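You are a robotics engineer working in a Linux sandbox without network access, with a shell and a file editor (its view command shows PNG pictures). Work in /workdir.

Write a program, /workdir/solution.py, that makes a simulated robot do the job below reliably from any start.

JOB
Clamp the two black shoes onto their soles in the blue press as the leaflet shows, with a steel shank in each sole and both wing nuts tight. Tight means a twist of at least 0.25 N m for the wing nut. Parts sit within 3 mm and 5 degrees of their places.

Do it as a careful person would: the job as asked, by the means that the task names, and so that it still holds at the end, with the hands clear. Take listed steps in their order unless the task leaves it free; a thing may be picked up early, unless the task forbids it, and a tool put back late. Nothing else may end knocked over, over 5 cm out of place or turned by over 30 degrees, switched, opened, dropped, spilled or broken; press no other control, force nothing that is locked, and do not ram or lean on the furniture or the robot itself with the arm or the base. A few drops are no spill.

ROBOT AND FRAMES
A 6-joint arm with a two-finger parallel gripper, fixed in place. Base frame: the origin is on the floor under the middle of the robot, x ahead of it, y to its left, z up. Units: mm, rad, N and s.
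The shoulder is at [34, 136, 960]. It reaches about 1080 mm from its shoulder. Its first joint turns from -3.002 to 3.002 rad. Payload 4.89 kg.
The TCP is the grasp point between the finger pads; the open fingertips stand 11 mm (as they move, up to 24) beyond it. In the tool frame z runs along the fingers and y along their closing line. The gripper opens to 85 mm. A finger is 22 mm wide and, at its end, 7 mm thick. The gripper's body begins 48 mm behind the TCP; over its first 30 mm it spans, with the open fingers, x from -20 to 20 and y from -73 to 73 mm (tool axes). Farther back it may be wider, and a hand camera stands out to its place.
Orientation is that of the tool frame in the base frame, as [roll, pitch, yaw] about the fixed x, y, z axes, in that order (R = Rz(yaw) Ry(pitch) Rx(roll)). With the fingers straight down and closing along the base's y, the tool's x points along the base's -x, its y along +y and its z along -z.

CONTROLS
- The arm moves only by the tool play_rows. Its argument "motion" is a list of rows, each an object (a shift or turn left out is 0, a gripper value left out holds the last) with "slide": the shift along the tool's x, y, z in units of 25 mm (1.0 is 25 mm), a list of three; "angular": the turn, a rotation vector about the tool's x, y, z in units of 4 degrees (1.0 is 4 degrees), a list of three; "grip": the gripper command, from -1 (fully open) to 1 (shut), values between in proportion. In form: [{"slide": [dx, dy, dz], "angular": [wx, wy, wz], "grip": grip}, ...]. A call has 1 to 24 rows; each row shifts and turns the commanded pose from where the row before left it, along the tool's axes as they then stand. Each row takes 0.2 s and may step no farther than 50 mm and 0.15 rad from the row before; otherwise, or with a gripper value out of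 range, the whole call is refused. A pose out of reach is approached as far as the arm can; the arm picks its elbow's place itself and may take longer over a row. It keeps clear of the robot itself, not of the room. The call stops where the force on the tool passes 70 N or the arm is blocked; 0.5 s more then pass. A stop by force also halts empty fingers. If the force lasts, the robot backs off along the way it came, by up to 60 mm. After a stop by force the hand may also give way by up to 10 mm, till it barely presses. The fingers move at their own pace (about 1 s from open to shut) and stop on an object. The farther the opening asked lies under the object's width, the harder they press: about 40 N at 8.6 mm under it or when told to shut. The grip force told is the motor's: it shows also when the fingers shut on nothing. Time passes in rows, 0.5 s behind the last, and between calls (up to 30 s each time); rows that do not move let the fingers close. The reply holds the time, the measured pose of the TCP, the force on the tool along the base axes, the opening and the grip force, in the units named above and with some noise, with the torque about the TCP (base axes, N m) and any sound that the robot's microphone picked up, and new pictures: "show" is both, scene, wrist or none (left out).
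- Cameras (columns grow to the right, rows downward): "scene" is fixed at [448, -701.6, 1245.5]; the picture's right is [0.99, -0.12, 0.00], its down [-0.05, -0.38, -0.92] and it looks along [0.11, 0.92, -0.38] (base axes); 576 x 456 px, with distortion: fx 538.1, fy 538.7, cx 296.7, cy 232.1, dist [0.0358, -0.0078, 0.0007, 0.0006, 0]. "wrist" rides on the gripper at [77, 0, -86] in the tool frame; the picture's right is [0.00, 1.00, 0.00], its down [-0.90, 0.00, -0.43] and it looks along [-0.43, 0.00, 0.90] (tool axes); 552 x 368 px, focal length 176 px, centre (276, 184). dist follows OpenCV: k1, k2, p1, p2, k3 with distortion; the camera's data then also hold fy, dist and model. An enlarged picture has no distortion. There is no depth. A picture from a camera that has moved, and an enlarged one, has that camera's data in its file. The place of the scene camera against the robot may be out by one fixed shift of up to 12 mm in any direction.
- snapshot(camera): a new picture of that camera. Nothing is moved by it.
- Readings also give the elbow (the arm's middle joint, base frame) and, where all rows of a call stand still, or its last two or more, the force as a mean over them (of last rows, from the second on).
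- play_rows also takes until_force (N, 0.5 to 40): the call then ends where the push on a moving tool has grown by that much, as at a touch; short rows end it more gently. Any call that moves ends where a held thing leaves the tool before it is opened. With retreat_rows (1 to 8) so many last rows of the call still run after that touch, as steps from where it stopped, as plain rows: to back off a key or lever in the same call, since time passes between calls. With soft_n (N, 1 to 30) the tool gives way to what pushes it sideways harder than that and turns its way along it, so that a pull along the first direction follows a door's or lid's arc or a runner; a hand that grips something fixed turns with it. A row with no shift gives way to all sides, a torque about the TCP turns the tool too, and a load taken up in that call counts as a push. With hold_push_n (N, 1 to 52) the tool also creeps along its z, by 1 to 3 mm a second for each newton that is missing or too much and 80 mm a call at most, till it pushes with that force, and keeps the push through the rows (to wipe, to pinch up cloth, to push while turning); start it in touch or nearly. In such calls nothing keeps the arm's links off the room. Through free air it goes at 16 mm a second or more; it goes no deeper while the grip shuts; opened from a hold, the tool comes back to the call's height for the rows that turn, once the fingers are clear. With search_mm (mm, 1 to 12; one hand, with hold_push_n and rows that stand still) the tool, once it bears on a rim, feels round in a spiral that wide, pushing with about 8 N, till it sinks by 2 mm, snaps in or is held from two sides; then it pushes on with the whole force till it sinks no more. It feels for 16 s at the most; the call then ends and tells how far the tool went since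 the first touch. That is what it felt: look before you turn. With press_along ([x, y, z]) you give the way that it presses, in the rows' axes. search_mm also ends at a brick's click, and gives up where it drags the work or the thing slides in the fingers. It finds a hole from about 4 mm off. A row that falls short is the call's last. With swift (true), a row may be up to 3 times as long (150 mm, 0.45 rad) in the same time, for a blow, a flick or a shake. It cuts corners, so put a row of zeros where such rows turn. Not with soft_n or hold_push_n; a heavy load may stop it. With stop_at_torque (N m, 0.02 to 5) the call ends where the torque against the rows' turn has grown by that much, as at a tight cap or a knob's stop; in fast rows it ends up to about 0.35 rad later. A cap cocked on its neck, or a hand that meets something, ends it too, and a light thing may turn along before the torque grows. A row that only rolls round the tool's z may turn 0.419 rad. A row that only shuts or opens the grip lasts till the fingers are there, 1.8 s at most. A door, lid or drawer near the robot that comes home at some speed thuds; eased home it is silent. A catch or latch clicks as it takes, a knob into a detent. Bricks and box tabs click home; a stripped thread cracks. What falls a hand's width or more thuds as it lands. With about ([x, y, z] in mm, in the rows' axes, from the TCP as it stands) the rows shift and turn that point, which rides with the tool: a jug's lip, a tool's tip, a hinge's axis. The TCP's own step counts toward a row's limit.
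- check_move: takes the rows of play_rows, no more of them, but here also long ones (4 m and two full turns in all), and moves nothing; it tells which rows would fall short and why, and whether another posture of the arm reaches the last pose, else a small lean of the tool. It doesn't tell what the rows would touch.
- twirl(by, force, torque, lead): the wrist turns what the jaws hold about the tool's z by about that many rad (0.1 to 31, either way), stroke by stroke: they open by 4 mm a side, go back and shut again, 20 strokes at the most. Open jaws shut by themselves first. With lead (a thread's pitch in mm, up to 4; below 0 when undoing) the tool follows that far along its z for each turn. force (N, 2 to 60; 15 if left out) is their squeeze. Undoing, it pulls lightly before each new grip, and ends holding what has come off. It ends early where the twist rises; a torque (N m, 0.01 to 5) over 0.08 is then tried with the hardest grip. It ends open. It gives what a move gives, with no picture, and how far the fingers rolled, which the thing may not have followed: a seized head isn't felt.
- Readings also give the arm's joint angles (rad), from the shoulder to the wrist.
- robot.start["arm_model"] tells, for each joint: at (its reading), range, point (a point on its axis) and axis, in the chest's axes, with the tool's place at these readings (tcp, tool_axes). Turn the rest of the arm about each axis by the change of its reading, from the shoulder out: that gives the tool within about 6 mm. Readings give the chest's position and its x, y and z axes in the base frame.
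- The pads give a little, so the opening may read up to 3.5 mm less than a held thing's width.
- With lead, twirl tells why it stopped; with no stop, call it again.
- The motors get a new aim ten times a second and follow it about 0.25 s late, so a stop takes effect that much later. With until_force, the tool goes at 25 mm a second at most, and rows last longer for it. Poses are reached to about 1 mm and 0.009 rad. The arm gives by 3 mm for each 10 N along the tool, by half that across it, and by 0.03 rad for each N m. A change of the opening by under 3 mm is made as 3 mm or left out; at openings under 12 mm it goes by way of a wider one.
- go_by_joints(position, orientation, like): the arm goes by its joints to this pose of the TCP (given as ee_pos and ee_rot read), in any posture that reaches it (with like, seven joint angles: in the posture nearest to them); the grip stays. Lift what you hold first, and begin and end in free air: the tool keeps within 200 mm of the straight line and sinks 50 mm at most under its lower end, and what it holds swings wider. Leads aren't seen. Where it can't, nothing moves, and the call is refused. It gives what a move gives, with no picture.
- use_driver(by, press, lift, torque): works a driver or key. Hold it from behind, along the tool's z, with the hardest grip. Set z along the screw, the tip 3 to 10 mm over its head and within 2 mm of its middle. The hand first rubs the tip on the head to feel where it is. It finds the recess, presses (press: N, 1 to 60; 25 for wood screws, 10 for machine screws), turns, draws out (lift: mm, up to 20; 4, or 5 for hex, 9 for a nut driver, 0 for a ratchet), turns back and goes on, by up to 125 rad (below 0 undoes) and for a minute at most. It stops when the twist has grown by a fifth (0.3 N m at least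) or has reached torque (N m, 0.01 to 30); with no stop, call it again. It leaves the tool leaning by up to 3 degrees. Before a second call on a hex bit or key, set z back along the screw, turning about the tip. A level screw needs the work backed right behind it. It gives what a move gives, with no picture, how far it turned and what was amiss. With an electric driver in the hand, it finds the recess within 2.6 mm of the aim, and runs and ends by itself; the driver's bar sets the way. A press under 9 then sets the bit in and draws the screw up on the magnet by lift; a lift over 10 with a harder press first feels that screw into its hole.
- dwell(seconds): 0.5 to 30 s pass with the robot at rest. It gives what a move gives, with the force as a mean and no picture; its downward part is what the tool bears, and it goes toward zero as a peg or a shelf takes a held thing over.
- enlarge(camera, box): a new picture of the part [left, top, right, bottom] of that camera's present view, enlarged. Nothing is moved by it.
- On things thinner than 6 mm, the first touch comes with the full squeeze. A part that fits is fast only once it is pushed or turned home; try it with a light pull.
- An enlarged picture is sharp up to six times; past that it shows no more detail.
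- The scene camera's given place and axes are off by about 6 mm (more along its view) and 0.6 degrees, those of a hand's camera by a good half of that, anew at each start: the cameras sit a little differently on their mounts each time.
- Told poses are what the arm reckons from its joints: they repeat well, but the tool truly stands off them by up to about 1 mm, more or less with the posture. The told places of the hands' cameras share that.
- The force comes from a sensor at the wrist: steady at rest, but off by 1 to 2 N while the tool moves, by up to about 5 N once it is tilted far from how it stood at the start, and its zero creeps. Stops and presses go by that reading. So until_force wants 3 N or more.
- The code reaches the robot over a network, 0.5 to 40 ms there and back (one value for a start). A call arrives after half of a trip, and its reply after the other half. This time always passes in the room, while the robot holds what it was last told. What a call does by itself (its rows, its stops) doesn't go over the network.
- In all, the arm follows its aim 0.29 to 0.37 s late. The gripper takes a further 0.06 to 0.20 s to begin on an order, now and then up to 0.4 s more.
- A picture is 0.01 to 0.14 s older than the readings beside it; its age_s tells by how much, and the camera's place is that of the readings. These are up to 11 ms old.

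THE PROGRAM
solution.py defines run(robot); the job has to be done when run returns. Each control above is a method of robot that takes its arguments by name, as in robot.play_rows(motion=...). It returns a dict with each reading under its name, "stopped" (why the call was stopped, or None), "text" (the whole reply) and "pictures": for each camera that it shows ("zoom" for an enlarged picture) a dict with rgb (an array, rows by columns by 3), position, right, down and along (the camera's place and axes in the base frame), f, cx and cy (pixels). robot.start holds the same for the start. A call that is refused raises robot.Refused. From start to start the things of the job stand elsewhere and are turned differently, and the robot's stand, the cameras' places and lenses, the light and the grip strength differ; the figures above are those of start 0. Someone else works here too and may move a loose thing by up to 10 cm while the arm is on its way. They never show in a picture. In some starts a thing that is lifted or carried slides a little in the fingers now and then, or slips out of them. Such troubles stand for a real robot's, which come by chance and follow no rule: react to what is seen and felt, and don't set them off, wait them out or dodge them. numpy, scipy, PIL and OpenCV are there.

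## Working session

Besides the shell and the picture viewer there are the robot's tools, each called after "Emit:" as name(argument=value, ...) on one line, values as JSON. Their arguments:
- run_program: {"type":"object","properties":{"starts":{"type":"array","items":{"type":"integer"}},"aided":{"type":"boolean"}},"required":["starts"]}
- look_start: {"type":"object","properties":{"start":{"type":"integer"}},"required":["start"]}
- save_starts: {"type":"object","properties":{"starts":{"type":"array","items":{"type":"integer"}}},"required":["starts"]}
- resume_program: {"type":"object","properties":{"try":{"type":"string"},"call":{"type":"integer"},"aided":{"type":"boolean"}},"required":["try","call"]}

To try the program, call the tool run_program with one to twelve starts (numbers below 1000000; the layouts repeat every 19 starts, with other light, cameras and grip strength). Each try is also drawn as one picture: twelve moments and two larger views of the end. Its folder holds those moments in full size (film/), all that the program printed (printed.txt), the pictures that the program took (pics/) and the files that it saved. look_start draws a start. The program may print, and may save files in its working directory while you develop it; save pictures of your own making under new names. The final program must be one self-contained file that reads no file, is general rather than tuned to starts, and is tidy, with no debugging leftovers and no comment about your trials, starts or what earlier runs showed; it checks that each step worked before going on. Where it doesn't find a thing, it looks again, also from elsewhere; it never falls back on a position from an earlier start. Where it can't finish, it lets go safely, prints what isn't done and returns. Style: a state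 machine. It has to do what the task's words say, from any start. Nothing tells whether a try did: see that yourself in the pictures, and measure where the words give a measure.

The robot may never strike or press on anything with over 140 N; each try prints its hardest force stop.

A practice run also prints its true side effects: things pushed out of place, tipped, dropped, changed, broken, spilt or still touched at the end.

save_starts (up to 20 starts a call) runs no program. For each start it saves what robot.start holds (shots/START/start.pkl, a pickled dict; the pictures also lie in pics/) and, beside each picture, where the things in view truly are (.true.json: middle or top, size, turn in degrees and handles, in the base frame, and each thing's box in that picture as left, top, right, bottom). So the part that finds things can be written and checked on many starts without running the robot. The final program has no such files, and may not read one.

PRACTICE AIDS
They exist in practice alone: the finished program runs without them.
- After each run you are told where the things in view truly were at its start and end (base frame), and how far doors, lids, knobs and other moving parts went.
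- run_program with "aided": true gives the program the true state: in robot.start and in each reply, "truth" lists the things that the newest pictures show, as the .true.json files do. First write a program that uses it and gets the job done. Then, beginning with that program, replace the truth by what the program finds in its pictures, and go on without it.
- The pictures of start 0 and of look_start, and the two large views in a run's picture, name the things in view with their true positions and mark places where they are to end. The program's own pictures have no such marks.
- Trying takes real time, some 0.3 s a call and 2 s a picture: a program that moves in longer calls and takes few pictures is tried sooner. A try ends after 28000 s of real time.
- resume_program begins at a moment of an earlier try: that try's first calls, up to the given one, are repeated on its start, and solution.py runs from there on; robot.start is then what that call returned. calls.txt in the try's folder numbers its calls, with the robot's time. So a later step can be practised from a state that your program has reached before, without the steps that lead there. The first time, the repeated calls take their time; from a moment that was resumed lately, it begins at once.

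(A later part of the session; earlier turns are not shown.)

```bash
cd /workdir && cat src/e_vision.py src/f_bench.py
```

```text
# ---------------------------------------------------------------- seeing

OPPONENT = np.array([[0.33, 0.33, 0.33], [0.7, -0.7, 0.0], [0.35, 0.35, -0.7]], np.float32)


def sample(image, pixels, smooth=cv2.INTER_LINEAR):
    """The image's values at an array of pixel positions; zero outside."""
    pixels = np.asarray(pixels, np.float32)
    grid = np.clip(pixels.reshape(-1, pixels.shape[-2], 2), -99, 9999)
    return cv2.remap(image, grid, None, smooth).reshape(pixels.shape[:-1] + image.shape[2:])


def edge_field(rgb, blur):
    """The squared colour gradient, as a vector at twice the gradient's angle."""
    colour = cv2.GaussianBlur(rgb @ OPPONENT.T, (0, 0), blur)
    gx = cv2.Scharr(colour, -1, 1, 0, scale=1 / 32)
    gy = cv2.Scharr(colour, -1, 0, 1, scale=1 / 32)
    return np.dstack([(gx * gx - gy * gy).sum(axis=2), (2 * gx * gy).sum(axis=2)])


def faint_level(rgb):
    """The squared gradient at which an edge counts half."""
    return (1.2 + 0.018 * cv2.GaussianBlur(rgb.mean(axis=2), (0, 0), 3)) ** 2


def tint_of(levels):
    return levels[..., :2] - levels[..., 1:]


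def doubled(normals):
    x, y = normals[..., 0], normals[..., 1]
    return np.stack([x * x - y * y, 2 * x * y], axis=-1)


def told_pose(picture):
    pose = shift(*picture["position"])
    axes = np.c_[picture["right"], picture["down"], picture["along"]]
    pose[:3, :3] = Rotation.from_matrix(axes).as_matrix()
    return pose


class View:
    """A picture with its camera's pose, and the things that may hide others in it."""

    def __init__(self, picture, pose, white=(0.0, 0.0), blockers=()):
        self.rgb = np.asarray(picture["rgb"], np.float32)
        self.size = np.array(self.rgb.shape[1::-1])
        self.focal = picture["f"]
        self.centre = np.array([picture["cx"], picture["cy"]]) - 0.5
        self.pose, self.white, self.blockers = pose, np.array(white), blockers
        self.levels = np.log(cv2.GaussianBlur(self.rgb, (0, 0), 0.8) + 6)
        self.likeness, self.plan, self.hits = map(functools.cache, (self.likeness, self.plan, self.hits))
        self.field = edge_field(self.rgb, 0.6)
        self.faint = faint_level(self.rgb)

    @property
    def eye(self):
        return self.pose[:3, 3]

    def likeness(self, tints, grown=1):
        """For each pixel, from 0 to 1, how well it fits one of the colours, with sheen and glare."""
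        best = np.full(self.faint.shape, 0.0 if tints else 1.0, np.float32)
        sheens = [0.72 * np.array(tint) for tint in tints if max(tint) > 0.5]
        for tint in [*tints, *sheens]:
            red, green = self.white + tint
            expected = np.minimum(self.levels[..., 2:] + np.float32([red + green, green, 0]), np.log(259))
            error = tint_of(self.levels - expected) / ([0.04, 0.06] + 0.1 * np.abs(tint))
            best = np.maximum(best, np.exp(-0.5 * np.sum(error ** 2, axis=2)), dtype=np.float32)
        return cv2.dilate(np.minimum(1.5 * best, 1), np.ones((grown, grown)))

    def plan(self, cell):
        """The part of the bench that lies well in view."""
        corners = self.on_level(rectangle(0, self.size[0], 0, self.size[1]), 0)[:, :2]
        low = np.max([corners.min(axis=0), self.eye[:2] - [360, 230], [BENCH_FRONT - 10, -680]], axis=0)
        high = np.min([corners.max(axis=0), self.eye[:2] + [360, 230], [BENCH_BACK, BENCH_SIDE]], axis=0)
        return Plan(self, low, np.maximum(high, low + 50), cell)

    def hits(self, kind, levels):
        """Rough scores and poses for things of that kind, lying ready or fallen onto one of the levels."""
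        plan, likeness = self.plan(kind.cell), self.likeness(kind.shape.tints)
        postures = [*kind.postures, *(shift(z=level) @ landing for level in levels for landing in kind.landings)]
        return [(score * (0.4 + 0.6 * sample(likeness, self.project(apply(pose, kind.shape.skin))).mean()), pose)
                for posture in postures for score, pose in plan.candidates(kind.shape, posture, kind.period)[:20]]

    def colour_match(self, shape, pose, others):
        """How well each point of the thing's skin that shows has its colours."""
        skin = apply(pose, shape.skin)
        return sample(self.likeness(shape.tints), self.project(skin))[self.shows(skin, others)]

    def pixels(self, local):
        return local[..., :2] / np.maximum(local[..., 2:], 1) * self.focal + self.centre

    def project(self, points):
        return self.pixels(apply(inv(self.pose), points))

    def on_level(self, pixels, z):
        rays = np.c_[(pixels - self.centre) / self.focal, np.ones(len(pixels))] @ self.pose[:3, :3].T
        return self.eye + rays * (z - self.eye[2]) / np.minimum(rays[:, 2:], -0.2)

    def shows(self, points, others=()):
        pixels = self.project(points)
        shown = np.all((pixels > 3) & (pixels < self.size - 4), axis=1)
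        rays = unit(points - self.eye)
        for shape, pose in [*self.blockers, *others]:
            back, toward = inv(pose), apply(pose, shape.ball[0]) - self.eye
            near = shown & (toward @ toward - (rays @ toward) ** 2 < shape.ball[1] ** 2)
            if shape.hiding and near.any():
                shown[near] = ~shape.hides(apply(back, self.eye), apply(back, points[near]), -0.3)
        return shown

    def edges_of(self, shape, pose, others=()):
        edges, outline = shape.seen_from(apply(inv(pose), self.eye))
        shown = self.shows(apply(pose, edges[:, 0]), others)
        return edges[shown], outline[shown]

    def trace(self, edges, in_camera):
        """Where the edges lie in the picture, and their normals there."""
        pixels = self.pixels(apply(in_camera, edges[:, 0]))
        tangents = unit(self.pixels(apply(in_camera, edges[:, 0] + edges[:, 1])) - pixels)
        return pixels, tangents[:, ::-1] * [1, -1]

    def crossings(self, pixels, normals, reach, tints=()):
        """Offsets along the normals at which the picture has edges, their strengths, and
        from 0 to 1 how credible each is as an edge of a thing of these colours."""
        steps = np.arange(-np.ceil(reach) - 1, np.ceil(reach) + 1.1, 0.5)
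        spots = pixels[:, None] + steps[:, None] * normals[:, None]
        power = np.maximum(np.einsum("nkj,nj->nk", sample(self.field, spots, cv2.INTER_CUBIC), doubled(normals)), 0)
        before, here, after = power[:, :-2], power[:, 1:-1], power[:, 2:]
        offsets = steps[1:-1] + 0.25 * np.clip((after - before) / (2 * here - before - after + 1e-6), -1, 1)
        peaks = here * (here > before) * (here >= after) / np.maximum(sample(self.faint, pixels), 1)[:, None]
        credit = peaks / (1 + peaks) * (0.3 + 0.7 * sample(self.likeness(tints, 5), spots[:, 1:-1]))
        best = np.argsort(-peaks * credit, axis=1)[:, :4]
        return [np.take_along_axis(values, best, 1) for values in (offsets, np.sqrt(peaks), credit)]


def match_edges(sights, place, spread, reach, start=None, tints=()):
    """Finds the parameters at which model edges lie on the pictures' edges.

    sights is a list of (view, edges); place(parameters) gives the model's pose in each view's
    camera; spread is the expected size of each parameter, and reach how far (mm) to look.
    Returns the parameters and, for each view, how well each edge point is borne out."""
    spread = np.asarray(spread, float)
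    free = np.flatnonzero(spread)
    values = np.zeros(len(spread)) if start is None else np.array(start, float)
    support = []
    for share in (1, 0.7, 0.5, 0.3, 0.15, 0, 0):
        poses = place(values)
        varied = [place(values + 1e-3 * spread * (np.arange(len(spread)) == k)) for k in free]
        blocks = []
        for index, (view, edges) in enumerate(sights):
            pixels, normals = view.trace(edges, poses[index])
            scale = view.focal / max(np.linalg.norm(apply(poses[index], edges[:, 0].mean(axis=0))), 1)
            width = max(0.8, 0.25 * scale, min(0.5 * reach * scale * share, 20))
            slopes = [np.sum((view.pixels(apply(v[index], edges[:, 0])) - pixels) * normals, axis=1)
                      for v in varied]
            offsets, strengths, credit = view.crossings(pixels, normals, 2.5 * width, tints)
            blocks.append((1e3 * np.array(slopes).T / width, offsets / width, strengths, credit))
        slopes, offsets, strengths, credit = map(np.concatenate, zip(*blocks))
        appeal = credit * np.sqrt(strengths)
        step = np.zeros(len(free))
        for _ in range(4):
            weights = appeal * np.exp(-0.5 * (offsets - (slopes @ step)[:, None]) ** 2)
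            weights /= weights.sum(axis=1, keepdims=True) + 0.3
            weights *= min(1.0, 40.0 * len(sights) / len(weights))
            normal = (slopes.T * weights.sum(axis=1)) @ slopes + 0.25 * np.eye(len(free))
            pull = slopes.T @ (weights * offsets).sum(axis=1) - 0.25 * values[free] / spread[free]
            step = np.linalg.solve(normal, pull)
        values[free] += step * spread[free]
        near = np.exp(-0.25 * (offsets - (slopes @ step)[:, None]) ** 2)
        borne = (near * credit).max(axis=1)
        support = np.split(borne, np.cumsum([len(edges) for _, edges in sights])[:-1])
    return values, support


def rarity(normals):
    """Weights under which a long thing's few end points count about as much as its sides."""
    leverage = np.sum(normals @ np.linalg.inv(normals.T @ normals + 4 * np.eye(2)) * normals, axis=1) ** 0.8
    return leverage / leverage.mean()


def spread_of(xy, z, tilt, yaw):
    return np.r_[xy, xy, z, np.radians([tilt, tilt, yaw])]


def align(shape, pose, views, spread, reach, others=(), frame=None, start=None):
    """Refines a pose in the views. Returns it with a score from 0 to 1.

    The spread holds along and about the axes of the frame: by default the bench's, at the thing."""
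    frame = shift(*pose[:3, 3]) if frame is None else frame
    in_frame = inv(frame) @ pose
    delta, score = np.zeros(6) if start is None else start, 0.0

    def moved(values):
        return frame @ shift(*values[:3]) @ spin(values[3:]) @ in_frame

    for distance in (reach, min(reach, 1.0)):
        sights = [(view, *view.edges_of(shape, moved(delta), others)) for view in views]
        sights = [sight for sight in sights if len(sight[1]) >= 12]
        if not sights:
            return pose, 0.0
        cameras = [inv(view.pose) for view, _, _ in sights]
        delta, support = match_edges([sight[:2] for sight in sights], lambda values: cameras @ moved(values),
                                     spread, distance, delta, shape.tints)
        weights = np.concatenate([rarity(view.trace(edges, camera @ moved(delta))[1]) * np.where(outline, 1.0, 0.5)
                                  for camera, (view, edges, outline) in zip(cameras, sights)])
        score = np.concatenate(support) @ weights / (weights.sum() + 3)
    return moved(delta), score


class Plan:
    """A view redrawn as if taken straight down, for finding things anywhere in it.

    For each of a set of edge directions it holds how strong such an edge is near each cell."""

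    DIRECTIONS, TILE = 12, 40

    def __init__(self, view, low, high, cell):
        self.view, self.cell, self.low = view, cell, np.array(low, float)
        xs, ys = (np.arange(a, b, cell / 2) for a, b in zip(low, high))
        points = np.dstack([*np.meshgrid(xs, ys), np.zeros((len(ys), len(xs)))])
        pixels = view.project(points)
        rgb = sample(cv2.GaussianBlur(view.rgb, (0, 0), 0.2 * cell * view.focal / view.eye[2]), pixels)
        inside = np.all((pixels > 1) & (pixels < view.size - 2), axis=2).astype(np.uint8)
        field = edge_field(rgb, 0.6) * cv2.erode(inside, np.ones((5, 5)))[..., None]
        power = np.linalg.norm(field, axis=2) + 1e-6
        strength = power / (power + 2 * faint_level(rgb) + 0.5 * cv2.blur(power, (13, 13)))
        maps = []
        for angle in np.arange(self.DIRECTIONS) * 2 * np.pi / self.DIRECTIONS:
            agreement = np.maximum(field @ np.float32([np.cos(angle), np.sin(angle)]) / power, 0) ** 4
            near = cv2.GaussianBlur(cv2.dilate(strength * agreement, np.ones((3, 3))), (0, 0), 0.9)
            maps.append((255 * near[::2, ::2]).astype(np.uint8))
        self.border = int(260 / cell)
        maps = np.pad(maps, ((0, 0), *[(self.border, self.border + self.TILE)] * 2))
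        self.windows = np.lib.stride_tricks.sliding_window_view(maps, (self.TILE, self.TILE), (1, 2))
        self.tiles = [(x, y) for y in range(0, len(ys) // 2, self.TILE) for x in range(0, len(xs) // 2, self.TILE)
                      if inside[2 * y:2 * (y + self.TILE), 2 * x:2 * (x + self.TILE)].mean() > 0.1]

    def candidates(self, shape, posture, period):
        """Scores and poses at which the shape, lying in that posture, may be."""
        edges = shape.edges @ posture[:3, :3].T
        edges[:, 0] += posture[:3, 3]
        order = np.random.default_rng(0).permutation(len(edges))
        edges, creased = edges[order], shape.creased[order]
        radius = np.linalg.norm(edges[:, 0, :2], axis=1).max()
        yaws = np.arange(0, max(period, 1), np.degrees(1.8 * self.cell / radius))
        turns = Rotation.from_euler("z", yaws[:, None], degrees=True).as_matrix()
        eye = self.view.eye
        shrink = 1 - np.median(edges[creased, 0, 2]) / eye[2]
        found = []
        for tile in self.tiles:
            middle = self.low + (np.array(tile) + self.TILE // 2) * self.cell
            origin = np.r_[eye[:2] + (middle - eye[:2]) * shrink, 0]
            eyes = (eye - origin) @ turns
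            facing = [eyes @ edges[:, k].T > np.sum(edges[:, k] * edges[:, 0], axis=1) for k in (2, 3)]
            shown = (facing[0] != facing[1]) | (facing[0] & creased)
            picked = np.argsort(~shown, axis=1, kind="stable")[:, :min(96, shown.sum(axis=1).min())]
            ends = [(edges[picked, 0] + k * edges[picked, 1]) @ turns.transpose(0, 2, 1) + origin - eye
                    for k in (0, 1)]
            start, end = (eye[:2] - rays[..., :2] * eye[2] / rays[..., 2:] for rays in ends)
            angles = np.arctan2(*(end - start).transpose(2, 0, 1)) * -1
            direction = np.round(angles * self.DIRECTIONS / np.pi).astype(int) % self.DIRECTIONS
            cells = np.round((start - self.low) / self.cell).astype(int) + self.border - self.TILE // 2
            cells = np.clip(cells, 0, np.array(self.windows.shape[2:0:-1]) - 1)
            scores = self.windows[direction, cells[..., 1], cells[..., 0]].sum(axis=1, dtype=np.uint16)
            best = scores.max(axis=0)
            peaks = np.argwhere(best == cv2.dilate(best, np.ones((5, 5))))
            for y, x in peaks[np.argsort(best[tuple(peaks.T)])[-4:]]:
                place = origin[:2] + (np.array([x, y]) - self.TILE // 2) * self.cell * shrink
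                found.append((best[y, x] / 255 / picked.shape[1],
                              flat(*place, 0, yaws[scores[:, y, x].argmax()]) @ posture))
        return sorted(found, key=lambda hit: -hit[0])


def find_press(view, low, high):
    """The press's pose on a bench top near the level 0, and its score."""
    hits = Plan(view, low, high, 4).candidates(PRESS, np.eye(4), 360)
    fits = [align(PRESS, pose, [view], spread_of(10, 10, 0.01, 4), 10) for _, pose in hits[:5]]
    return max(fits, key=lambda fit: fit[1], default=(None, 0.0))


def calibrate(pictures, tools, mount, press):
    """Fits the camera's pose on the tool and the press's pose to pictures of the press and
    the open fingers, taken at these tool poses. Returns both and the worst picture's score."""
    count = len(pictures)
    views = [View(picture, tool @ mount) for picture, tool in zip(pictures, tools)]
    sights = [(view, view.edges_of(PRESS, press)[0]) for view in views]
    sights += [(view, finger_edges()) for view in views]
    spread = np.r_[spread_of(4, 4, 0.4, 0.4), spread_of(10, 10, 0, 2), [0.3] * 3 * count]

    def place(values):
        camera = nudged(mount, values[:6])
        slack = values[12:].reshape(count, 3)
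        return [inv(shift(*off) @ tool @ camera) @ nudged(press, values[6:12])
                for off, tool in zip(slack, tools)] + [inv(camera)] * count

    values = None
    for used, reach in ((count, 16), (count, 4), (2 * count, 5), (2 * count, 1)):
        values, support = match_edges(sights[:used], place, spread, reach, values)
    return nudged(mount, values[:6]), nudged(press, values[6:12]), min(np.mean(s) for s in support)


# ---------------------------------------------------------------- what lies on the bench

# The scores from which a thing counts as found: in a survey, in a close search, and where it is expected.
SEEN, SEEN_CLOSELY, SEEN_AGAIN = 0.5, 0.44, 0.38


def best_fit(fits):
    return max(fits, key=lambda fit: fit[1], default=(None, 0.0))


def grounded(shape, pose):
    """The pose raised or lowered until the shape touches the bench top."""
    return shift(z=-apply(pose, shape.points)[:, 2].min()) @ pose


class Kind:
    """A kind of loose thing, the postures in which it lies ready, and the rolls with which it may land.

    It looks the same after a turn by period about its z; cell is the size of its details, and
    wobble how many degrees it may lean out of a posture. After the flips it looks much the same."""

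    def __init__(self, name, shape, postures=(np.eye(4),), period=360, cell=4.0, wobble=1.0, side=0,
                 flips=(), rolls=(0,)):
        self.name, self.shape, self.side, self.flips = name, shape, side, flips
        self.postures, self.period, self.cell, self.wobble = postures, period, cell, wobble
        self.landings = [grounded(shape, turn(EX, roll)) for roll in rolls]

    def fit(self, pose, views, others, reach, wobble=0.3):
        """The pose refined in the nearest views, and a score for its edges and colours."""
        views = [view for view in views if view.shows(apply(pose, self.shape.skin)).mean() > 0.3]
        views = sorted(views, key=lambda view: np.linalg.norm(view.eye - pose[:3, 3]))[:3]
        yaw = np.degrees(reach / self.shape.ball[1]) if self.period else 0
        pose, score = align(self.shape, pose, views, spread_of(reach, reach, wobble, yaw), reach, others)
        sunk = -apply(pose, self.shape.points)[:, 2].min()
        if sunk > 1.5:
            pose, raised = align(self.shape, shift(z=sunk) @ pose, views, spread_of(reach, 0, 0, yaw), reach, others)
            score = max(raised, score - 0.01 * sunk)
        matches = [view.colour_match(self.shape, pose, others) for view in views]
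        in_sight = max(map(len, matches), default=0) / len(self.shape.skin)
        if in_sight == 0:
            return pose, 0.0
        return pose, score * min(1.0, 0.4 + 1.2 * in_sight) * min(1.0, 0.55 + 0.5 * np.concatenate(matches).mean())

    def settle(self, pose, views, others):
        """Refines a pose that is nearly right; it stays level unless it is seen to lean."""
        leaning, leaning_score = self.fit(pose, views, others, 2, max(1.5, self.wobble / 2))
        up = leaning[:3, :3] @ self.resting(leaning)[2, :3]
        if up[2] > np.cos(np.radians(1 + self.wobble)):
            level, score = self.fit(nudged(leaning, np.r_[0, 0, 0, np.cross(up, EZ)]), views, others, 1.5, 0)
            if score > leaning_score - 0.03:
                return level, score
        return leaning, leaning_score

    def polish(self, pose, views, others, flips=(), wobble=0.0):
        """The best fit from several places and leans around a pose."""
        wobble, length = max(wobble, self.wobble), self.shape.ball[1]
        starts = [shift(z=z) @ pose for z in (0, -5, 5)] + [pose @ shift(x) for x in (-10, 10) if length > 30]
        pose, score = best_fit(self.fit(start, views, others, 4) for start in starts)
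        pose, score = best_fit([(pose, score), *(self.fit(pose @ flip, views, others, 4) for flip in flips)])
        leans = [0 * EX, *(sign * pose[:3, axis] for sign in (1, -1) for axis in range(3) if abs(pose[2, axis]) < 0.7)]
        leaning, leaning_score = best_fit(
            self.fit(nudged(pose, np.r_[0, 0, 0, np.radians(1.3 * wobble) * lean]), views, others, 3, wobble)
            for lean in (leans if wobble > 3 else leans[:1]))
        return (leaning, leaning_score) if leaning_score > score + 0.012 else (pose, score)

    def search(self, views, others, levels=(), guesses=()):
        """The likeliest pose anywhere in the views, and its score. With levels, the thing may have fallen."""
        def taken(pose):
            skin = apply(pose, self.shape.skin)
            return any(np.mean(shape.distance(apply(inv(at), skin)) < (5 if shape is self.shape else -4)) > 0.25
                       for shape, at in others)

        tried, most = [], 24 if levels else 10
        for _, pose in sorted((hit for view in views for hit in view.hits(self, levels)), key=lambda hit: -hit[0]):
            if len(tried) < most and not any(self.offset(pose, other) < 4 for other in tried) and not taken(pose):
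                tried.append(pose)
        fits = [self.fit(pose, views, others, 6) for pose in [*tried, *guesses]]
        fits = sorted((fit for fit in fits if not taken(fit[0])), key=lambda fit: -fit[1])
        return best_fit(self.polish(pose, views, others, self.flips, 10 * bool(levels))
                        for pose, score in fits[:most // 5] if score > 0.25)

    def resting(self, pose):
        """The posture nearest to the pose, on the bench top."""
        return grounded(self.shape, max([*self.postures, *self.landings], key=lambda posture: pose[2, :3] @ posture[2, :3]))

    def twins(self, pose):
        """The poses in which the thing looks the same as in this one."""
        return [pose @ turn(EZ, yaw) for yaw in range(0, 360, self.period or 30)]

    def offset(self, a, b):
        return np.linalg.norm(apply(a, self.shape.skin) - apply(b, self.shape.skin), axis=1).mean()


BEAM = Kind("beam", beam_shape(), [shift(z=9)], 180, rolls=(0, 90))
SHOES = {side: Kind("shoe", shoe_shape(side), side=side, rolls=(0, 118, -110)) for side in (1, -1)}
SOLES = {side: Kind("sole", sole_shape(side), side=side) for side in (1, -1)}
BOARD = Kind("board", board_shape(), flips=[turn(EZ, 180)])
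REST = Kind("rest", rest_shape(), cell=2.5, flips=[turn(EZ, 180), flat(12, 0, 0, 180)])
SHANK = Kind("shank", shank_shape(), [shift(z=2), shift(z=18)], 180, 2.5)
WASHER = Kind("washer", washer_shape(), [shift(z=2), shift(z=18)], 0, 2.5)
NUT = Kind("wing nut", nut_shape(), [shift(z=2)], 180, 1.5, 6.0, rolls=(0, 90, -90, 127, -127, 180))
SADDLE = Kind("saddle", saddle_shape(),
              [shift(z=13) @ turn(EX, 90), shift(z=13) @ turn(EX, -90), shift(z=37),
               shift(z=18) @ turn(EY, -10.7), shift(z=31) @ turn(EX, 180)], 360, 2.5, 6.0, rolls=(90, -90, 180),
              flips=[shift(*SADDLE_BAR) @ turn(axis, 180) @ shift(*-SADDLE_BAR) for axis in (EX, EY, EZ)])
STEEL = (SHANK, WASHER)
ON_BENCH = [BEAM, *SHOES.values(), *SOLES.values(), BOARD, BOARD, SHANK, SHANK, WASHER, WASHER,
            NUT, NUT, SADDLE, SADDLE, REST, REST]
```

```bash
cd /workdir && cat src/g_plan.py
```

```text
# ---------------------------------------------------------------- planning

STAND_OFF = 70.0
# Grasps that cost this much serve only to bring a thing to where it can be taken better.
MAKESHIFT = 100.0
# Places along a left sole or shoe with nearly parallel sides: x, the middle's y, and the sides' yaw.
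WAIST = ((-15, 3.7, 0.5), (-22, 3.4, 2.0), (-34, 2.8, 3.0), (-48, 1.4, 4.0), (-64, 0.1, 1.5), (-78, 0, 0))


class Grasp:
    """A tool pose in a thing's frame, at which the fingers end at the given tip.

    Beside a thin thing the fingers go deeper by dig, or until they touch what it lies on."""

    def __init__(self, cost, width, spare, tip, yaw=0.0, pitch=0.0, posture=np.eye(4), dig=0.0):
        self.cost, self.width, self.opening, self.dig = cost + abs(pitch) / 8, width, round(width + 2 * spare), dig
        corner = shift(z=11 * abs(np.sin(np.radians(pitch))))
        self.pose = inv(posture) @ corner @ hand(*tip, yaw, pitch) @ shift(z=-fingertip(width))


@functools.cache
def grasps_for(kind):
    """The ways to take a thing of that kind, the best first."""
    side, ends, grasps = kind.side, (0, 180), []
    if kind.name == "sole":
        for (x, y, skew), yaw, pitch in itertools.product(WAIST, ends, (0, 12, 24, -18)):
            grasps.append(Grasp(MAKESHIFT * (yaw > 0) - x / 4, SOLE_WAIST, 5.5, (x, side * y, 2.0), yaw + side * skew, pitch))
    elif kind.name == "shoe":
        for (x, y, skew), yaw, pitch in itertools.product(WAIST[:2], ends, (0, 14, 28, -14, -28)):
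            cost = MAKESHIFT * (yaw > 0) + abs(x + 15) + max(pitch, 0)
            grasps.append(Grasp(cost, 53, 7, (x, side * min(y, 2.6), 13), yaw + side * skew, pitch))
    elif kind is SHANK:
        for x, yaw in itertools.product((-25, -29, -10), ends):
            grasps.append(Grasp(abs(x + 25) / 10, 12.6, 6, (x, 0, 1), posture=turn(EZ, yaw), dig=2.7))
    elif kind is BEAM:
        for x, yaw, pitch in itertools.product((-5, -18, -30), ends, (0, 15)):
            grasps.append(Grasp(-x / 5, 28, 6, (x, 0, -6), 0, pitch, turn(EZ, yaw)))
            grasps.append(Grasp(-x / 5, 18, 6, (x, 0, -6), 0, pitch, turn(EZ, yaw) @ turn(EX, 90)))
    elif kind is WASHER:
        grasps = [Grasp(0, 27, 6, (0, 0, 1), yaw, dig=4.5) for yaw in range(0, 360, 30)]
    elif kind is NUT:
        for yaw, pitch, side in itertools.product(ends, (0, 14, -14, 26, -26), (1, -1)):
            grasps += [Grasp(MAKESHIFT * (pitch != 0) + 6 - spare, HUB_WIDTH, spare, (0, 0, 1), yaw + side * HUB_FLAT, pitch)
                       for spare in (6, 3)]
            grasps.append(Grasp(MAKESHIFT + 10, 4.2, 6, (12 * side, 0, 12), yaw, pitch))
            grasps.append(Grasp(MAKESHIFT + 15, WING_SPAN, 4, (0, 0, 7), yaw + 90, pitch))
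        for landing, yaw, pitch in itertools.product(kind.landings[1:], (90, -90), (0, 20, -20, 42, -42, -52)):
            low_corner = np.sign(yaw * pitch) * min(abs(pitch) / 5, 11 * np.cos(np.radians(pitch)))
            tip = apply(landing, WING_TIP_Z * EZ) * EY + [0, low_corner, 1.5]
            grasps.append(Grasp(MAKESHIFT + 20, WING_SPAN, 4, tip, yaw, pitch, landing, dig=1))
    elif kind is SADDLE:
        for x, yaw, pitch in itertools.product((14, 26, 2, 40, -15, 55, -45), ends, (0, 15, -15, 30, -30, 40, -40)):
            cost = ((x - 14) / 6) ** 2 + MAKESHIFT * (abs(x - 14) > 30)
            grasps.append(Grasp(cost, 23.8, 6, (x, 0, SADDLE_BAR_Z + 1), yaw, pitch))
            for posture in (turn(EX, 90), turn(EX, -90)):
                grasps.append(Grasp(cost, 15.8, 6, apply(posture, SADDLE_BAR + x * EX) - 7 * EZ, yaw, pitch, posture))
        for side, yaw, pitch, down, deep in itertools.product((90, -90), (90, -90), range(-28, 29, 7), (0, 6, 12), (7, 3)):
            posture = turn(EX, side)
            tip = apply(posture, SADDLE_LEG - down * EZ) - deep * EZ
            grasps.append(Grasp(MAKESHIFT + 10 + down / 2 - deep, 16.1, 4.5, tip, yaw, pitch, posture))
    return sorted(grasps, key=lambda grasp: grasp.cost)


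class Thing:
    """A loose thing, with its pose or, while it is lost, the pose near which to look for it."""

    def __init__(self, kind):
        self.kind, self.shape, self.name = kind, kind.shape, kind.name
        self.pose = self.hint = None

    def lose(self, hint):
        self.pose, self.hint = None, hint


class Target:
    """Poses that are equally good to put a thing in, and those that it then comes to rest in.

    From the height entry on, the thing has to go straight down, and at the height drop it is let go.
    The marks are its points that have to be right; a tight fit may have to be felt for. The hand
    may have to come with its heading in a range, or to open wider than the grasp needs. For a
    makeshift target, any grasp will do."""

    def __init__(self, poses, entry=3.0, drop=0.0, marks=None, tight=False, headings=(-180, 180),
                 opening=None, outcomes=None, makeshift=False):
        self.poses, self.outcomes, self.entry, self.drop = poses, outcomes or poses, entry, drop
        self.marks, self.tight, self.headings, self.opening = marks, tight, headings, opening
        self.grasp_limit = np.inf if makeshift else MAKESHIFT

    def admits(self, tool):
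        return tilt_of(tool) > 126 and self.headings[0] <= heading_of(tool) <= self.headings[1]

    def miss(self, thing):
        """The thing's pose as seen from the nearest of the target's poses."""
        return min((inv(pose) @ thing.pose for pose in self.poses), key=lambda miss: abs(yaw_of(miss)))


Errand = collections.namedtuple("Errand", "thing grasp target goal outcome cost")


class Planner:
    """Knows where things are, and finds grasps and ways that keep clear of them."""

    def __init__(self, arm):
        self.arm = arm
        self.things = [Thing(kind) for kind in ON_BENCH]
        self.failures = collections.Counter()

    def obstacles(self, *but):
        return [(PRESS, np.eye(4)), (ROOM, np.eye(4)),
                *((thing.shape, thing.pose) for thing in self.things if thing.pose is not None and thing not in but)]

    def hand_cost(self, tool, grasp, obstacles, opening=None):
        """How awkward it is to bring the hand to this pose and work the fingers there."""
        lean = 180 - tilt_of(tool)
        shut, opened = fingers_shape(round(grasp.width)), fingers_shape(opening or grasp.opening)
        if lean > 54 or apply(tool, shut.points)[:, 2].min() < -2 or apply(tool, PALM.points)[:, 2].min() < 8:
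            return np.inf
        reach = self.arm.reach(tool)
        if reach is None or self.arm.reach(tool @ shift(z=-STAND_OFF)) is None:
            return np.inf
        room = min(clearance([(shut, tool), (opened, tool)], obstacles, 3) + 3,
                   clearance(reach[1], obstacles, 18) / 3)
        for back in (4, 25, 50):
            if room > 1:
                room = clearance([(opened, tool @ shift(z=-back))], obstacles, room)
        return (6 - room) ** 2 + lean / 15 + abs(reach[0]) / 2 if room > 1 else np.inf

    def errand(self, thing, target, without=None, start=None):
        """The least awkward errand that brings the thing to the target, or None."""
        obstacles, least, best = self.obstacles(thing, without), np.inf, None
        start = thing.pose if start is None else start
        for grasp in grasps_for(thing.kind):
            if grasp.cost >= min(least, target.grasp_limit):
                break
            goals = [pair for pair in zip(target.poses, target.outcomes) if target.admits(pair[0] @ grasp.pose)]
            if not goals:
                continue
            taking = grasp.cost + 3 * self.failures[grasp] + self.hand_cost(start @ grasp.pose, grasp, obstacles)
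            for goal, outcome in goals:
                carrying = taking + apart(start, goal)[0] / 150
                if carrying < least:
                    tool = shift(z=target.drop) @ goal @ grasp.pose
                    cost = carrying + self.hand_cost(tool, grasp, obstacles, target.opening)
                    if cost < least:
                        least, best = cost, Errand(thing, grasp, target, goal, outcome, cost)
        return best

    def free_spots(self, thing, posture, obstacles):
        """Places on the bench top, near the thing and with room all round for it in that posture."""
        spots, distinct = [], []
        for x, y, yaw in itertools.product(range(-100, 121, 20), range(-500, 501, 20), range(0, 360, 90)):
            spot = flat(x, y, 0, yaw)
            if apply(spot @ posture, thing.shape.points)[:, 0].min() > BENCH_FRONT + 30:
                room = clearance([(thing.shape, spot @ posture)], obstacles, 30)
                spots.append((room - apart(spot, thing.pose)[0] / 25, room, spot))
        for _, room, spot in sorted(spots, key=lambda spot: -spot[0]):
            if room > 6 and len(distinct) < 40 and all(sum(apart(spot, other)) > 35 for other in distinct):
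                distinct.append(spot)
        return distinct

    def parking(self, thing):
        """A target that takes the thing out of the way."""
        posture = thing.kind.resting(thing.pose)
        return Target([spot @ posture for spot in self.free_spots(thing, posture, self.obstacles())[:12]], makeshift=True)

    def stopover(self, thing, onward):
        """A target on the bench top from which the thing can well be brought to the onward target."""
        posture = thing.kind.resting(thing.pose)
        poses = (spot @ posture for spot in self.free_spots(thing, posture, self.obstacles(thing)))
        trips = []
        for pose in poses:
            second = self.errand(thing, onward, start=pose)
            first = second and self.errand(thing, Target([pose], makeshift=True))
            if first:
                trips.append((first.cost + 2 * second.cost + len(trips), pose))
            if len(trips) == 5:
                break
        return Target([pose for _, pose in sorted(trips, key=lambda trip: trip[0])[:1]], makeshift=True)

    def neighbours(self, thing, gap):
        """The loose things within the gap of this one, the nearest first."""
        gaps = [(clearance([(thing.shape, thing.pose)], [(other.shape, other.pose)], gap), other)
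                for other in self.things if other is not thing and other.pose is not None and grasps_for(other.kind)]
        return [other for distance, other in sorted(gaps, key=lambda pair: pair[0]) if distance < gap]

    def loads_on(self, thing):
        """The loose things that lifting this one would take along."""
        return [other for other in self.neighbours(thing, 10)
                if any(clearance([(thing.shape, shift(z=z) @ thing.pose)], [(other.shape, other.pose)], 1) < -1.5
                       for z in range(6, 40, 4))]

    def way(self, goal, cargo, obstacles):
        """Poses that lead low and clear to the goal with the cargo, as shapes in the tool frame."""
        def room(pose, enough):
            return clearance([(PALM, pose), *((shape, pose @ at) for shape, at in cargo)], obstacles, enough)

        start = self.arm.aim
        shoes_about = any(thing.name == "shoe" and (thing.pose is None or thing.pose[2, 3] < PLATE_TOP)
                          for thing in self.things)
        floor = 80 if shoes_about or len(cargo) == 1 else 35
        reach, gaps = self.arm.reach(goal), [(end, room(end, 19)) for end in (start, goal)]
        if reach is None or gaps[1][1] < 0:
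            raise Retry("the hand cannot stand where it should")
        winding = np.degrees(reach[0] - self.arm.angles[-1])
        inward = [shift(*np.clip(end[:2, 3], [-60, -400], [20, 400]) - end[:2, 3]) @ end for end in (start, goal)]
        middle = hand(*np.maximum((inward[0] + inward[1])[:3, 3] / 2, [-60, -400, 120]), heading_of(start) - winding / 2)
        routes = [[goal], [*inward, goal]] if abs(winding) < 150 else [[middle, goal]]
        routes.append([inward[0], middle, inward[1], goal])
        for margin, route in itertools.product((18, 8, 3), routes):
            poses, lifts = [start, *subdivide(start, route, 12, 0.1)], []
            for pose in poses:
                needed = min(margin, *(gap - 1 + sum(apart(pose, end)) / 6 for end, gap in gaps))
                lowest = min(apply(pose @ at, shape.points)[:, 2].min() for shape, at in cargo)
                heights = np.arange(max(0, floor - lowest), 300, 8)
                lifts.append(next((z for z in heights if room(shift(z=z) @ pose, needed) >= needed), np.inf))
            if max(lifts) < np.inf:
                stations = arched(poses, lifts)
                if self.followable(stations, obstacles):
                    return corners_of(stations)
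        raise Retry("no clear way")

    def followable(self, stations, obstacles):
        """Whether the arm can follow the stations, once it is away from where it stands."""
        last, away = self.arm.angles[-1], False
        for pose in stations[::-2][::-1]:
            reach = self.arm.reach(pose)
            if reach and abs(reach[0] - last) < 1.5 and clearance(reach[1][1:], obstacles, 1) >= 1:
                last, away = reach[0], True
            elif away or np.linalg.norm((pose - stations[0])[:2, 3]) > 50:
                return False
        return away

    def within_reach(self, pose):
        """The pose, drawn toward the robot as far as is needed to reach it."""
        inward = 15 * unit(inv(self.arm.frame)[:2, 3] - pose[:2, 3])
        poses = (shift(*steps * inward) @ pose for steps in range(20))
        return next((nearer for nearer in poses if self.arm.reach(shift(z=15) @ nearer)), pose)


def arched(poses, lifts):
    """A way from the first pose to the last that rises and sinks once, and lifts each pose enough."""
    heights = np.array([pose[2, 3] for pose in poses])
    needed = heights + np.max([lifts, lifts[1:] + [0], [0] + lifts[:-1]], axis=0)
    index = np.arange(len(poses))
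    ramps = np.max(needed - 14 * np.abs(index[:, None] - index), axis=1)
    arch = np.minimum(np.maximum.accumulate(ramps), np.maximum.accumulate(ramps[::-1])[::-1])
    return poses[:1] + [shift(z=z) @ pose for z, pose in zip(arch - heights, poses)] + poses[-1:]


def corners_of(poses):
    steps = np.array([difference(a, b) for a, b in zip(poses, poses[1:])])
    bends = np.abs(np.diff(steps, axis=0)).max(axis=1) > 0.005
    return [*itertools.compress(poses[1:], bends), poses[-1]]
```

```bash
cd /workdir && cat src/h_worker.py
```

```text
# ---------------------------------------------------------------- handling

CLEAR_OF_WINGS = 58
# The twist in N m that is aimed at, and the least that is taken for tight.
TIGHT_TORQUE, LEAST_TORQUE = 0.5, 0.35


class Worker:
    """Looks at things, takes them, sets them down and turns the wing nuts."""

    def __init__(self, robot):
        self.robot, self.arm = robot, Arm(robot)
        self.planner = Planner(self.arm)
        self.things = self.planner.things
        self.lens = robot.start["pictures"]["wrist"]
        self.home = self.arm.pose
        self.mount = inv(self.home) @ told_pose(self.lens)
        self.white = (0.0, 0.0)
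        self.held = self.in_hand = self.grasp = self.taken_at = self.taken_width = None

    # ---- looking

    def picture(self, box):
        self.arm.rest()
        return self.robot.enlarge(camera="wrist", box=[int(edge) for edge in box])["pictures"]["zoom"]

    def look(self, box):
        picture = self.picture(box)
        fingers = fingers_shape(round(max(0, self.arm.opening - 3 * bool(self.held))))
        return View(picture, self.arm.pose @ self.mount, self.white, [(fingers, self.arm.pose)])

    def look_at(self, shape, pose, margin=15.0):
        """A view that frames the shape at that pose."""
        size = np.array(self.lens["rgb"].shape[1::-1])
        points = apply(inv(self.arm.pose @ self.mount) @ pose, shape.points)
        scale = self.lens["f"] / np.maximum(points[:, 2:], 20)
        low = np.clip(((points[:, :2] - margin) * scale).min(axis=0) + size / 2, 0, size)
        high = np.clip(((points[:, :2] + margin) * scale).max(axis=0) + size / 2, 0, size)
        extent = size * max(0.25, *((high - low) / size))
        corner = np.clip((low + high - extent) / 2, 0, size - extent)
        return self.look([*corner, *(corner + extent)])

    def find_bench(self):
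        """Finds the press, makes it the origin, and calibrates the hand's camera on it."""
        arm = self.arm
        arm.set_frame(shift(z=BENCH_HEIGHT))
        pictures = [self.robot.snapshot(camera=camera)["pictures"][camera] for camera in ("scene", "wrist")]
        views = [View(picture, inv(arm.frame) @ told_pose(picture)) for picture in pictures]
        press, score = best_fit(find_press(view, (-300, -700), (1100, 1100)) for view in views)
        print("press", score)
        if score < SEEN_AGAIN:
            raise Retry("the press is not in sight")
        arm.set_frame(arm.frame @ flat(*press[:2, 3], 0, yaw_of(press)))
        self.move(shift(z=max(0, 320 - arm.aim[2, 3])) @ arm.aim, opening=FULL_OPENING)
        pictures, tools = [], []
        for pose in (hand(-10, 0, 300), hand(-10, 0, 300, -90), hand(-10, 0, 300, 90), hand(0, 0, 200)):
            self.move(hand(-10, 0, 300), pose)
            pictures.append(self.picture([110, 30, 442, 251]))
            tools.append(arm.pose)
        press, score = find_press(View(pictures[0], tools[0] @ self.mount), (-200, -200), (200, 200))
        print("press", score)
        if score < SEEN_AGAIN:
            raise Retry("the press is not where it seemed to be")
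        mount, press, score = calibrate(pictures, tools, self.mount, press)
        print("press", score)
        if score < SEEN_AGAIN:
            raise Retry("the pictures of the press do not agree")
        self.mount = mount
        view = View(pictures[0], inv(press) @ tools[0] @ self.mount)
        footprints = np.linspace([[-90, y, PAD_TOP] for y in (SOLE_Y, -SOLE_Y)], [[30, y, PAD_TOP] for y in (SOLE_Y, -SOLE_Y)], 20)
        self.white = np.median(tint_of(sample(view.levels, view.project(footprints))), axis=(0, 1))
        arm.set_frame(arm.frame @ press)

    def step_aside(self, count):
        """Moves the hand to another place beside the one it started at, to look from there."""
        self.arm.set_frame(np.eye(4))
        self.move(turn(EZ, 8 * (count % 3 + 1) * (-1) ** count) @ self.home)

    def look_from(self, station):
        self.travel(self.planner.within_reach(station), FULL_OPENING)
        return self.look([96, 0, 456, 240])

    def survey(self, things, line, levels):
        """Looks for the things all along the bench. Doubtful finds are noted for a closer look."""
        views = [self.look_from(hand(line, y, 275)) for y in range(-450, 451, 150)]
        for thing in things:
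            thing.pose, score = thing.kind.search(views, self.planner.obstacles(thing), levels)
            if score < SEEN or levels:
                thing.lose(thing.pose)

    def look_for(self, thing, levels):
        """Looks for a lost thing near its hint, first widely and then closely."""
        hint, thing.hint, others = thing.hint, None, self.planner.obstacles(thing)
        x, y = np.clip(hint[:2, 3], [-60, -400], [130, 390])
        views = [self.look_from(hand(x, y + aside, 260)) for aside in (-70, 70)]
        below = [shift(z=-fall) @ hint for fall in np.arange(0, hint[2, 3] + 10, 10)]
        pose, score = thing.kind.search(views, others, levels, below)
        if pose is not None:
            x, y = np.clip(pose[:2, 3] + [30, 0], [-60, -410], [130, 400])
            views = []
            for aside in (60, -60):
                self.travel(self.planner.within_reach(hand(x, y + aside, 200)))
                views.append(self.look_at(thing.shape, pose, 30))
            pose, score = thing.kind.search(views, others, levels, [pose])
        thing.pose = pose if score > SEEN_CLOSELY else None

    def measure(self, thing, views, rough=False):
        others, pose = self.planner.obstacles(thing), thing.pose
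        if rough and thing.kind is NUT and tilt_of(pose) < 45:
            pose, _ = best_fit(NUT.fit(pose @ turn(EZ, yaw), views, others, 3) for yaw in range(-84, 90, 12))
        if rough:
            pose, _ = thing.kind.polish(pose, views, others)
        pose, score = thing.kind.settle(pose, views, others)
        if score < SEEN_AGAIN:
            thing.lose(thing.pose)
            raise Retry(f"the {thing.name} is not where it should be")
        thing.pose = pose

    def has_slid(self, just_taken=False):
        """Measures how the held thing sits in the fingers, and tells whether that has changed."""
        self.check_hold()
        thing = self.held
        view = self.look_at(thing.shape, self.arm.pose @ self.in_hand)
        self.check_hold()
        tool, others = self.arm.pose, self.planner.obstacles(thing)
        shape = thing.shape.narrowed(self.arm.opening / SOLE_WAIST) if thing.name == "sole" else thing.shape
        if thing.kind in STEEL:
            shape = copy.copy(shape).painted(shape.skin)
        before, pads = tool @ self.in_hand, tool @ shift(z=fingertip(self.arm.opening) - 6)

        def swung(pitches):
            return best_fit(align(shape, pads @ turn(EY, pitch) @ inv(pads) @ before, [view],
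                                  np.r_[3, 0.7, 3, np.radians([0.3, 5, 1])], 5, others, pads) for pitch in pitches)

        same, same_score = align(shape, before, [view], np.r_[0, 0.7, 0, np.radians([0, 0, 1])], 1.5, others, pads)
        slid, slid_score = swung((0, 5, -5))
        if slid_score < SEEN:
            slid, slid_score = swung(range(-60, 61, 5))
        marks = view.edges_of(shape, same, others)[0][:, 0]
        rays = [apply(pose, marks) - view.eye for pose in (same, slid)]
        seen_shift = np.linalg.norm(np.cross(unit(rays[0]), rays[1]), axis=1).max(initial=0)
        changed = seen_shift > 0.7 and slid_score > same_score + 0.08 + 0.004 * seen_shift
        if changed or just_taken:
            self.in_hand = inv(tool) @ (slid if changed else same)
        self.debug = (same_score, slid_score, seen_shift, inv(pads) @ slid @ inv(same) @ pads)
        return changed

    def check_hold(self):
        arm, thing = self.arm, self.held
        if thing and arm.opening < 2.5:
            self.held = None
            thing.lose(arm.pose @ self.in_hand)
            raise Dropped(f"the {thing.name} has slipped out of the fingers")
        if thing and abs(arm.opening - self.taken_width) > 6:
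            self.taken_width = arm.opening
            self.in_hand = inv(arm.pose) @ shift(z=-25) @ arm.pose @ self.in_hand
            raise Retry(f"the {thing.name} has nearly slipped out of the fingers")

    # ---- moving

    def travel(self, goal, opening=None):
        """Goes to the goal by a clear way. The fingers narrow before it and widen after it."""
        arm = self.arm
        if opening is not None and opening < arm.opening - 3:
            arm.grip(opening)
        cargo = [(fingers_shape(round(arm.opening)), np.eye(4))]
        if self.held:
            cargo.append((self.held.shape, self.in_hand))
        self.move(*self.planner.way(goal, cargo, self.planner.obstacles(self.held)), step=25 if self.held else 45)
        if opening is not None and opening > arm.opening + 3:
            arm.grip(opening)

    def move(self, *poses, **options):
        stopped = self.arm.move(*poses, **options)
        if stopped:
            self.arm.rest()
            self.check_hold()
            raise Retry(f"the arm stopped: {stopped}")

    def hover(self, goal, points):
        """Comes down to the goal until the points, in the tool frame, truly stand over their places."""
        for allowed in np.linspace(0.2, 0.5, 8) * (1 + np.ptp(points, axis=0).max() / 400):
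            self.move(nudged(goal, np.r_[1, 1, 4, [0.012] * 3]), goal, goal)
            if np.linalg.norm((apply(self.arm.pose, points) - apply(goal, points))[:, :2], axis=1).max() < allowed:
                break

    def look_aside(self, thing):
        """A view of the thing from its side, which shows its height and how it leans."""
        across = 130 * unit(np.cross(thing.pose[:3, 0], EZ) if thing.shape.ball[1] > 30 else EY)
        x, y, z = min((thing.pose[:3, 3] + across, thing.pose[:3, 3] - across), key=lambda spot: np.hypot(spot[0] + 99, spot[1]))
        station = hand(*np.clip([x + 40, y], [-100, -470], [100, 460]), max(z + 80, 130 if abs(y) > 230 else 185))
        self.travel(self.planner.within_reach(station), FULL_OPENING)
        return self.look_at(thing.shape, thing.pose, 25)

    def inspect(self, thing):
        """Measures a thing from above and from its side."""
        x, y, z = thing.pose[:3, 3]
        if np.linalg.norm(apply(inv(self.arm.aim), [x, y, z]) - 90 * EZ) > 95:
            self.travel(self.planner.within_reach(hand(min(x, 120), np.clip(y, -470, 460), max(z + 80, 185))), FULL_OPENING)
        self.measure(thing, [self.look_at(thing.shape, thing.pose), self.look_aside(thing)], rough=True)

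    def tell_ends(self, saddle):
        """Finds which end of an upright saddle has the leg, which does not show from above."""
        views, others = [self.look_aside(saddle)], self.planner.obstacles(saddle)
        saddle.pose, _ = SADDLE.polish(saddle.pose, views, others, [turn(EZ, 180)])
        self.measure(saddle, views)

    def take(self, thing, grasp):
        arm, planned = self.arm, thing.pose
        if thing.kind is SADDLE and tilt_of(planned) < 45:
            self.tell_ends(thing)
        above = planned @ grasp.pose @ shift(z=-STAND_OFF)
        cramped = clearance([(fingers_shape(FULL_OPENING), above)], self.planner.obstacles(), 6) < 6
        self.travel(above, grasp.opening if cramped else FULL_OPENING)
        views = [self.look_at(thing.shape, planned)]
        self.measure(thing, views, rough=True)
        if thing.kind.offset(planned, thing.pose) > 5:
            raise Retry(f"the {thing.name} lies otherwise than expected")
        arm.grip(grasp.opening)
        self.move(thing.pose @ grasp.pose @ shift(z=-25), step=5, until_force=10)
        views.append(self.look_at(thing.shape, thing.pose))
        self.measure(thing, views)
        goal = thing.pose @ grasp.pose
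        arm.move(goal @ shift(z=-22), goal @ shift(z=grasp.dig), step=3, until_force=6)
        if (inv(goal) @ arm.pose)[2, 3] < -2.5:
            thing.lose(thing.pose)
            raise Retry(f"something is in the way to the {thing.name}")
        views.append(self.look_at(thing.shape, thing.pose))
        self.measure(thing, views)
        arm.grip(0)
        if not 0.75 * grasp.width - 1 < arm.opening < grasp.width + 5:
            arm.grip(grasp.opening)
            raise Retry(f"the fingers missed the {thing.name}")
        self.held, self.grasp, self.taken_at, self.taken_width = thing, grasp, arm.pose, arm.opening
        self.in_hand = inv(arm.pose) @ thing.pose
        self.in_hand = shift(y=-(self.in_hand @ grasp.pose @ shift(z=fingertip(grasp.width)))[1, 3]) @ self.in_hand
        self.move(shift(z=30) @ arm.aim, step=8)
        self.has_slid(just_taken=True)

    def set_down(self, target, goal):
        """Carries the held thing to the goal and lowers it home."""
        arm = self.arm
        marks = self.held.shape.bounds if target.marks is None else target.marks

        def tool_at(height):
            tool = shift(z=height) @ goal @ inv(self.in_hand)
            if apart(tool, goal @ self.grasp.pose)[1] > 15:
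                raise Retry(f"the {self.held.name} has swung round in the fingers")
            return tool

        def height():
            return np.mean(apply(arm.pose @ self.in_hand, marks) - apply(goal, marks), axis=0)[2] - target.drop

        self.travel(tool_at(target.entry + 30))
        self.has_slid()
        for _ in range(5):
            self.move(tool_at(target.entry + 25), tool_at(target.entry + 7), step=5, until_force=10)
            self.hover(tool_at(target.entry + 3), apply(self.in_hand, marks))
            if self.has_slid():
                continue
            arm.move(shift(z=(target.drop or -3) - target.entry - 3) @ arm.aim, step=2, until_force=7)
            if height() > 2.5 and target.tight:
                arm.play([{}] * 4, arm.aim, hold_push_n=8, search_mm=4, press_along=(-arm.aim[2, :3]).tolist())
            self.check_hold()
            if height() < (2.5 if target.tight else 7):
                return
            self.move(shift(z=target.entry + 5 - height()) @ arm.aim, step=5)
        raise Retry(f"the {self.held.name} does not go home")

    def nudge(self, shank, home):
        """Wipes a shank's raised end off the edge of the recess with the shut fingers."""
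        arm, end = self.arm, np.copysign(shank.shape.bounds[1, 0] + 11, shank.pose[2, 0])
        height = PAD_TOP + SOLE_FLOOR + fingertip(0)
        start = hand(*apply(shank.pose, [1.1 * end, 0, 0])[:2], height)
        self.travel(shift(z=20) @ start, 0)
        arm.move(shift(z=-2) @ start, step=2, until_force=4)
        arm.move(shift(*apply(home, [0.98 * end, 0, 0])[:2] - start[:2, 3]) @ arm.aim, step=1, until_force=8)
        self.move(shift(z=STAND_OFF) @ arm.aim, step=20)

    def free_hand(self):
        """Puts back or lets go what the hand holds, and draws the hand clear."""
        arm = self.arm
        arm.rest()
        self.check_hold()
        if self.held:
            self.put_back()
            return
        if arm.reading["finger_force"] > 5 and arm.opening > 2.5:
            arm.grip(arm.opening + 10)
        if clearance([(fingers_shape(round(arm.opening)), arm.aim)], self.planner.obstacles(), 20) < 20:
            arm.move(arm.aim @ shift(z=-30), step=8)
        arm.move(shift(z=max(0, 200 - arm.aim[2, 3])) @ arm.aim, step=20)

    def put_back(self):
        """Lowers the held thing where it was taken or, failing that, where the hand is, and lets it go."""
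        arm, thing = self.arm, self.held
        hangs = max(0, -apply(self.taken_at @ self.in_hand, thing.shape.points)[:, 2].min())
        try:
            self.travel(shift(z=30 + hangs) @ self.taken_at)
            arm.move(self.taken_at, step=4, until_force=10)
        except Dropped:
            raise
        except Retry:
            arm.move(shift(z=25 - arm.aim[2, 3]) @ arm.aim, step=4, until_force=7)
        thing.lose(arm.pose @ inv(self.taken_at) @ thing.pose)
        self.let_go()

    def let_go(self, opening=None):
        arm, opening = self.arm, opening or self.grasp.opening
        for width in np.arange(opening, arm.opening + 3, -11)[::-1]:
            arm.grip(width)
        self.held = None
        self.move(arm.aim @ shift(z=-25), step=8)
        self.move(arm.aim @ shift(z=25 - STAND_OFF), step=20)

    # ---- wing nuts

    def twist(self, seat, degrees, step, **options):
        """Turns the hand clockwise down the stud's thread. Returns why it stopped early, or None."""
        arm = self.arm
        angles = np.linspace(0, degrees, int(np.ceil(degrees / step)) + 1)[1:25]
        poses = [seat @ flat(0, 0, -THREAD_PITCH * angle / 360, -angle) @ inv(seat) @ arm.aim for angle in angles]
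        return arm.play(rows_through(arm.aim, poses), poses[-1], **options)

    def stroke(self, nut, seat, **options):
        """Turns the gripped nut on as far as the wrist goes. Returns whether it met resistance."""
        before = heading_of(self.arm.pose)
        stopped = self.twist(seat, before + 90, 8, stop_at_torque=0.22, **options)
        turned = (before - heading_of(self.arm.pose) + 45) % 360 - 45
        nut.pose = flat(*seat[:2, 3], nut.pose[2, 3] - THREAD_PITCH * turned / 360, yaw_of(nut.pose) - turned)
        return bool(stopped) and "torque" in stopped

    def start_thread(self, nut, seat):
        """Gives the held nut its first turn on the stud's tip, under a light push."""
        nut.pose, self.held = self.arm.pose @ self.in_hand, None
        self.stroke(nut, seat, hold_push_n=5)

    def grip_nut(self, nut, seat):
        """Takes a nut on its stud by the hub, with the wrist wound back as far as the wings allow."""
        arm, height = self.arm, max(nut.pose[2, 3], seat[2, 3]) + 2.5 + fingertip(HUB_WIDTH)
        tool = hand(*seat[:2, 3], height, 20 + wrap(yaw_of(nut.pose) - HUB_FLAT - 20, 180))
        if apart(arm.aim, tool)[0] > 10:
            self.travel(shift(z=40) @ tool, CLEAR_OF_WINGS)
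            self.move(tool, step=5, until_force=8)
        else:
            arm.grip(CLEAR_OF_WINGS)
            middle = (heading_of(arm.aim) + heading_of(tool)) / 2
            self.move(hand(*tool[:3, 3], middle), tool)
        arm.rest()
        zero = arm.torque[2]
        arm.grip(0)
        if not 16 < arm.opening < 28:
            raise Retry("the fingers missed the wing nut")
        return zero

    def run_down(self, nut, seat):
        """Turns the nut down its stud until it bears."""
        for options in [{"hold_push_n": 5}] + [{}] * 18:
            self.grip_nut(nut, seat)
            if self.stroke(nut, seat, **options):
                break
        self.leave_nut(nut)
        if nut.pose[2, 3] > seat[2, 3] + 3:
            raise Retry("the wing nut stands too high")

    def tighten(self, nut, seat):
        """Turns the nut on in small steps. Returns the steady twist that it bore."""
        arm, borne = self.arm, 0.0
        zero = self.grip_nut(nut, seat)
        for _ in range(50):
            self.twist(seat, 3, 3)
            arm.rest()
            borne = arm.torque[2] - zero
            if borne > TIGHT_TORQUE:
                break
        self.leave_nut(nut)
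        return borne

    def leave_nut(self, nut):
        """Lets go of a nut on its stud and sees how it stands."""
        self.arm.grip(CLEAR_OF_WINGS)
        self.move(shift(z=40) @ self.arm.aim, step=15)
        self.measure(nut, [self.look_at(nut.shape, nut.pose)], rough=True)
```

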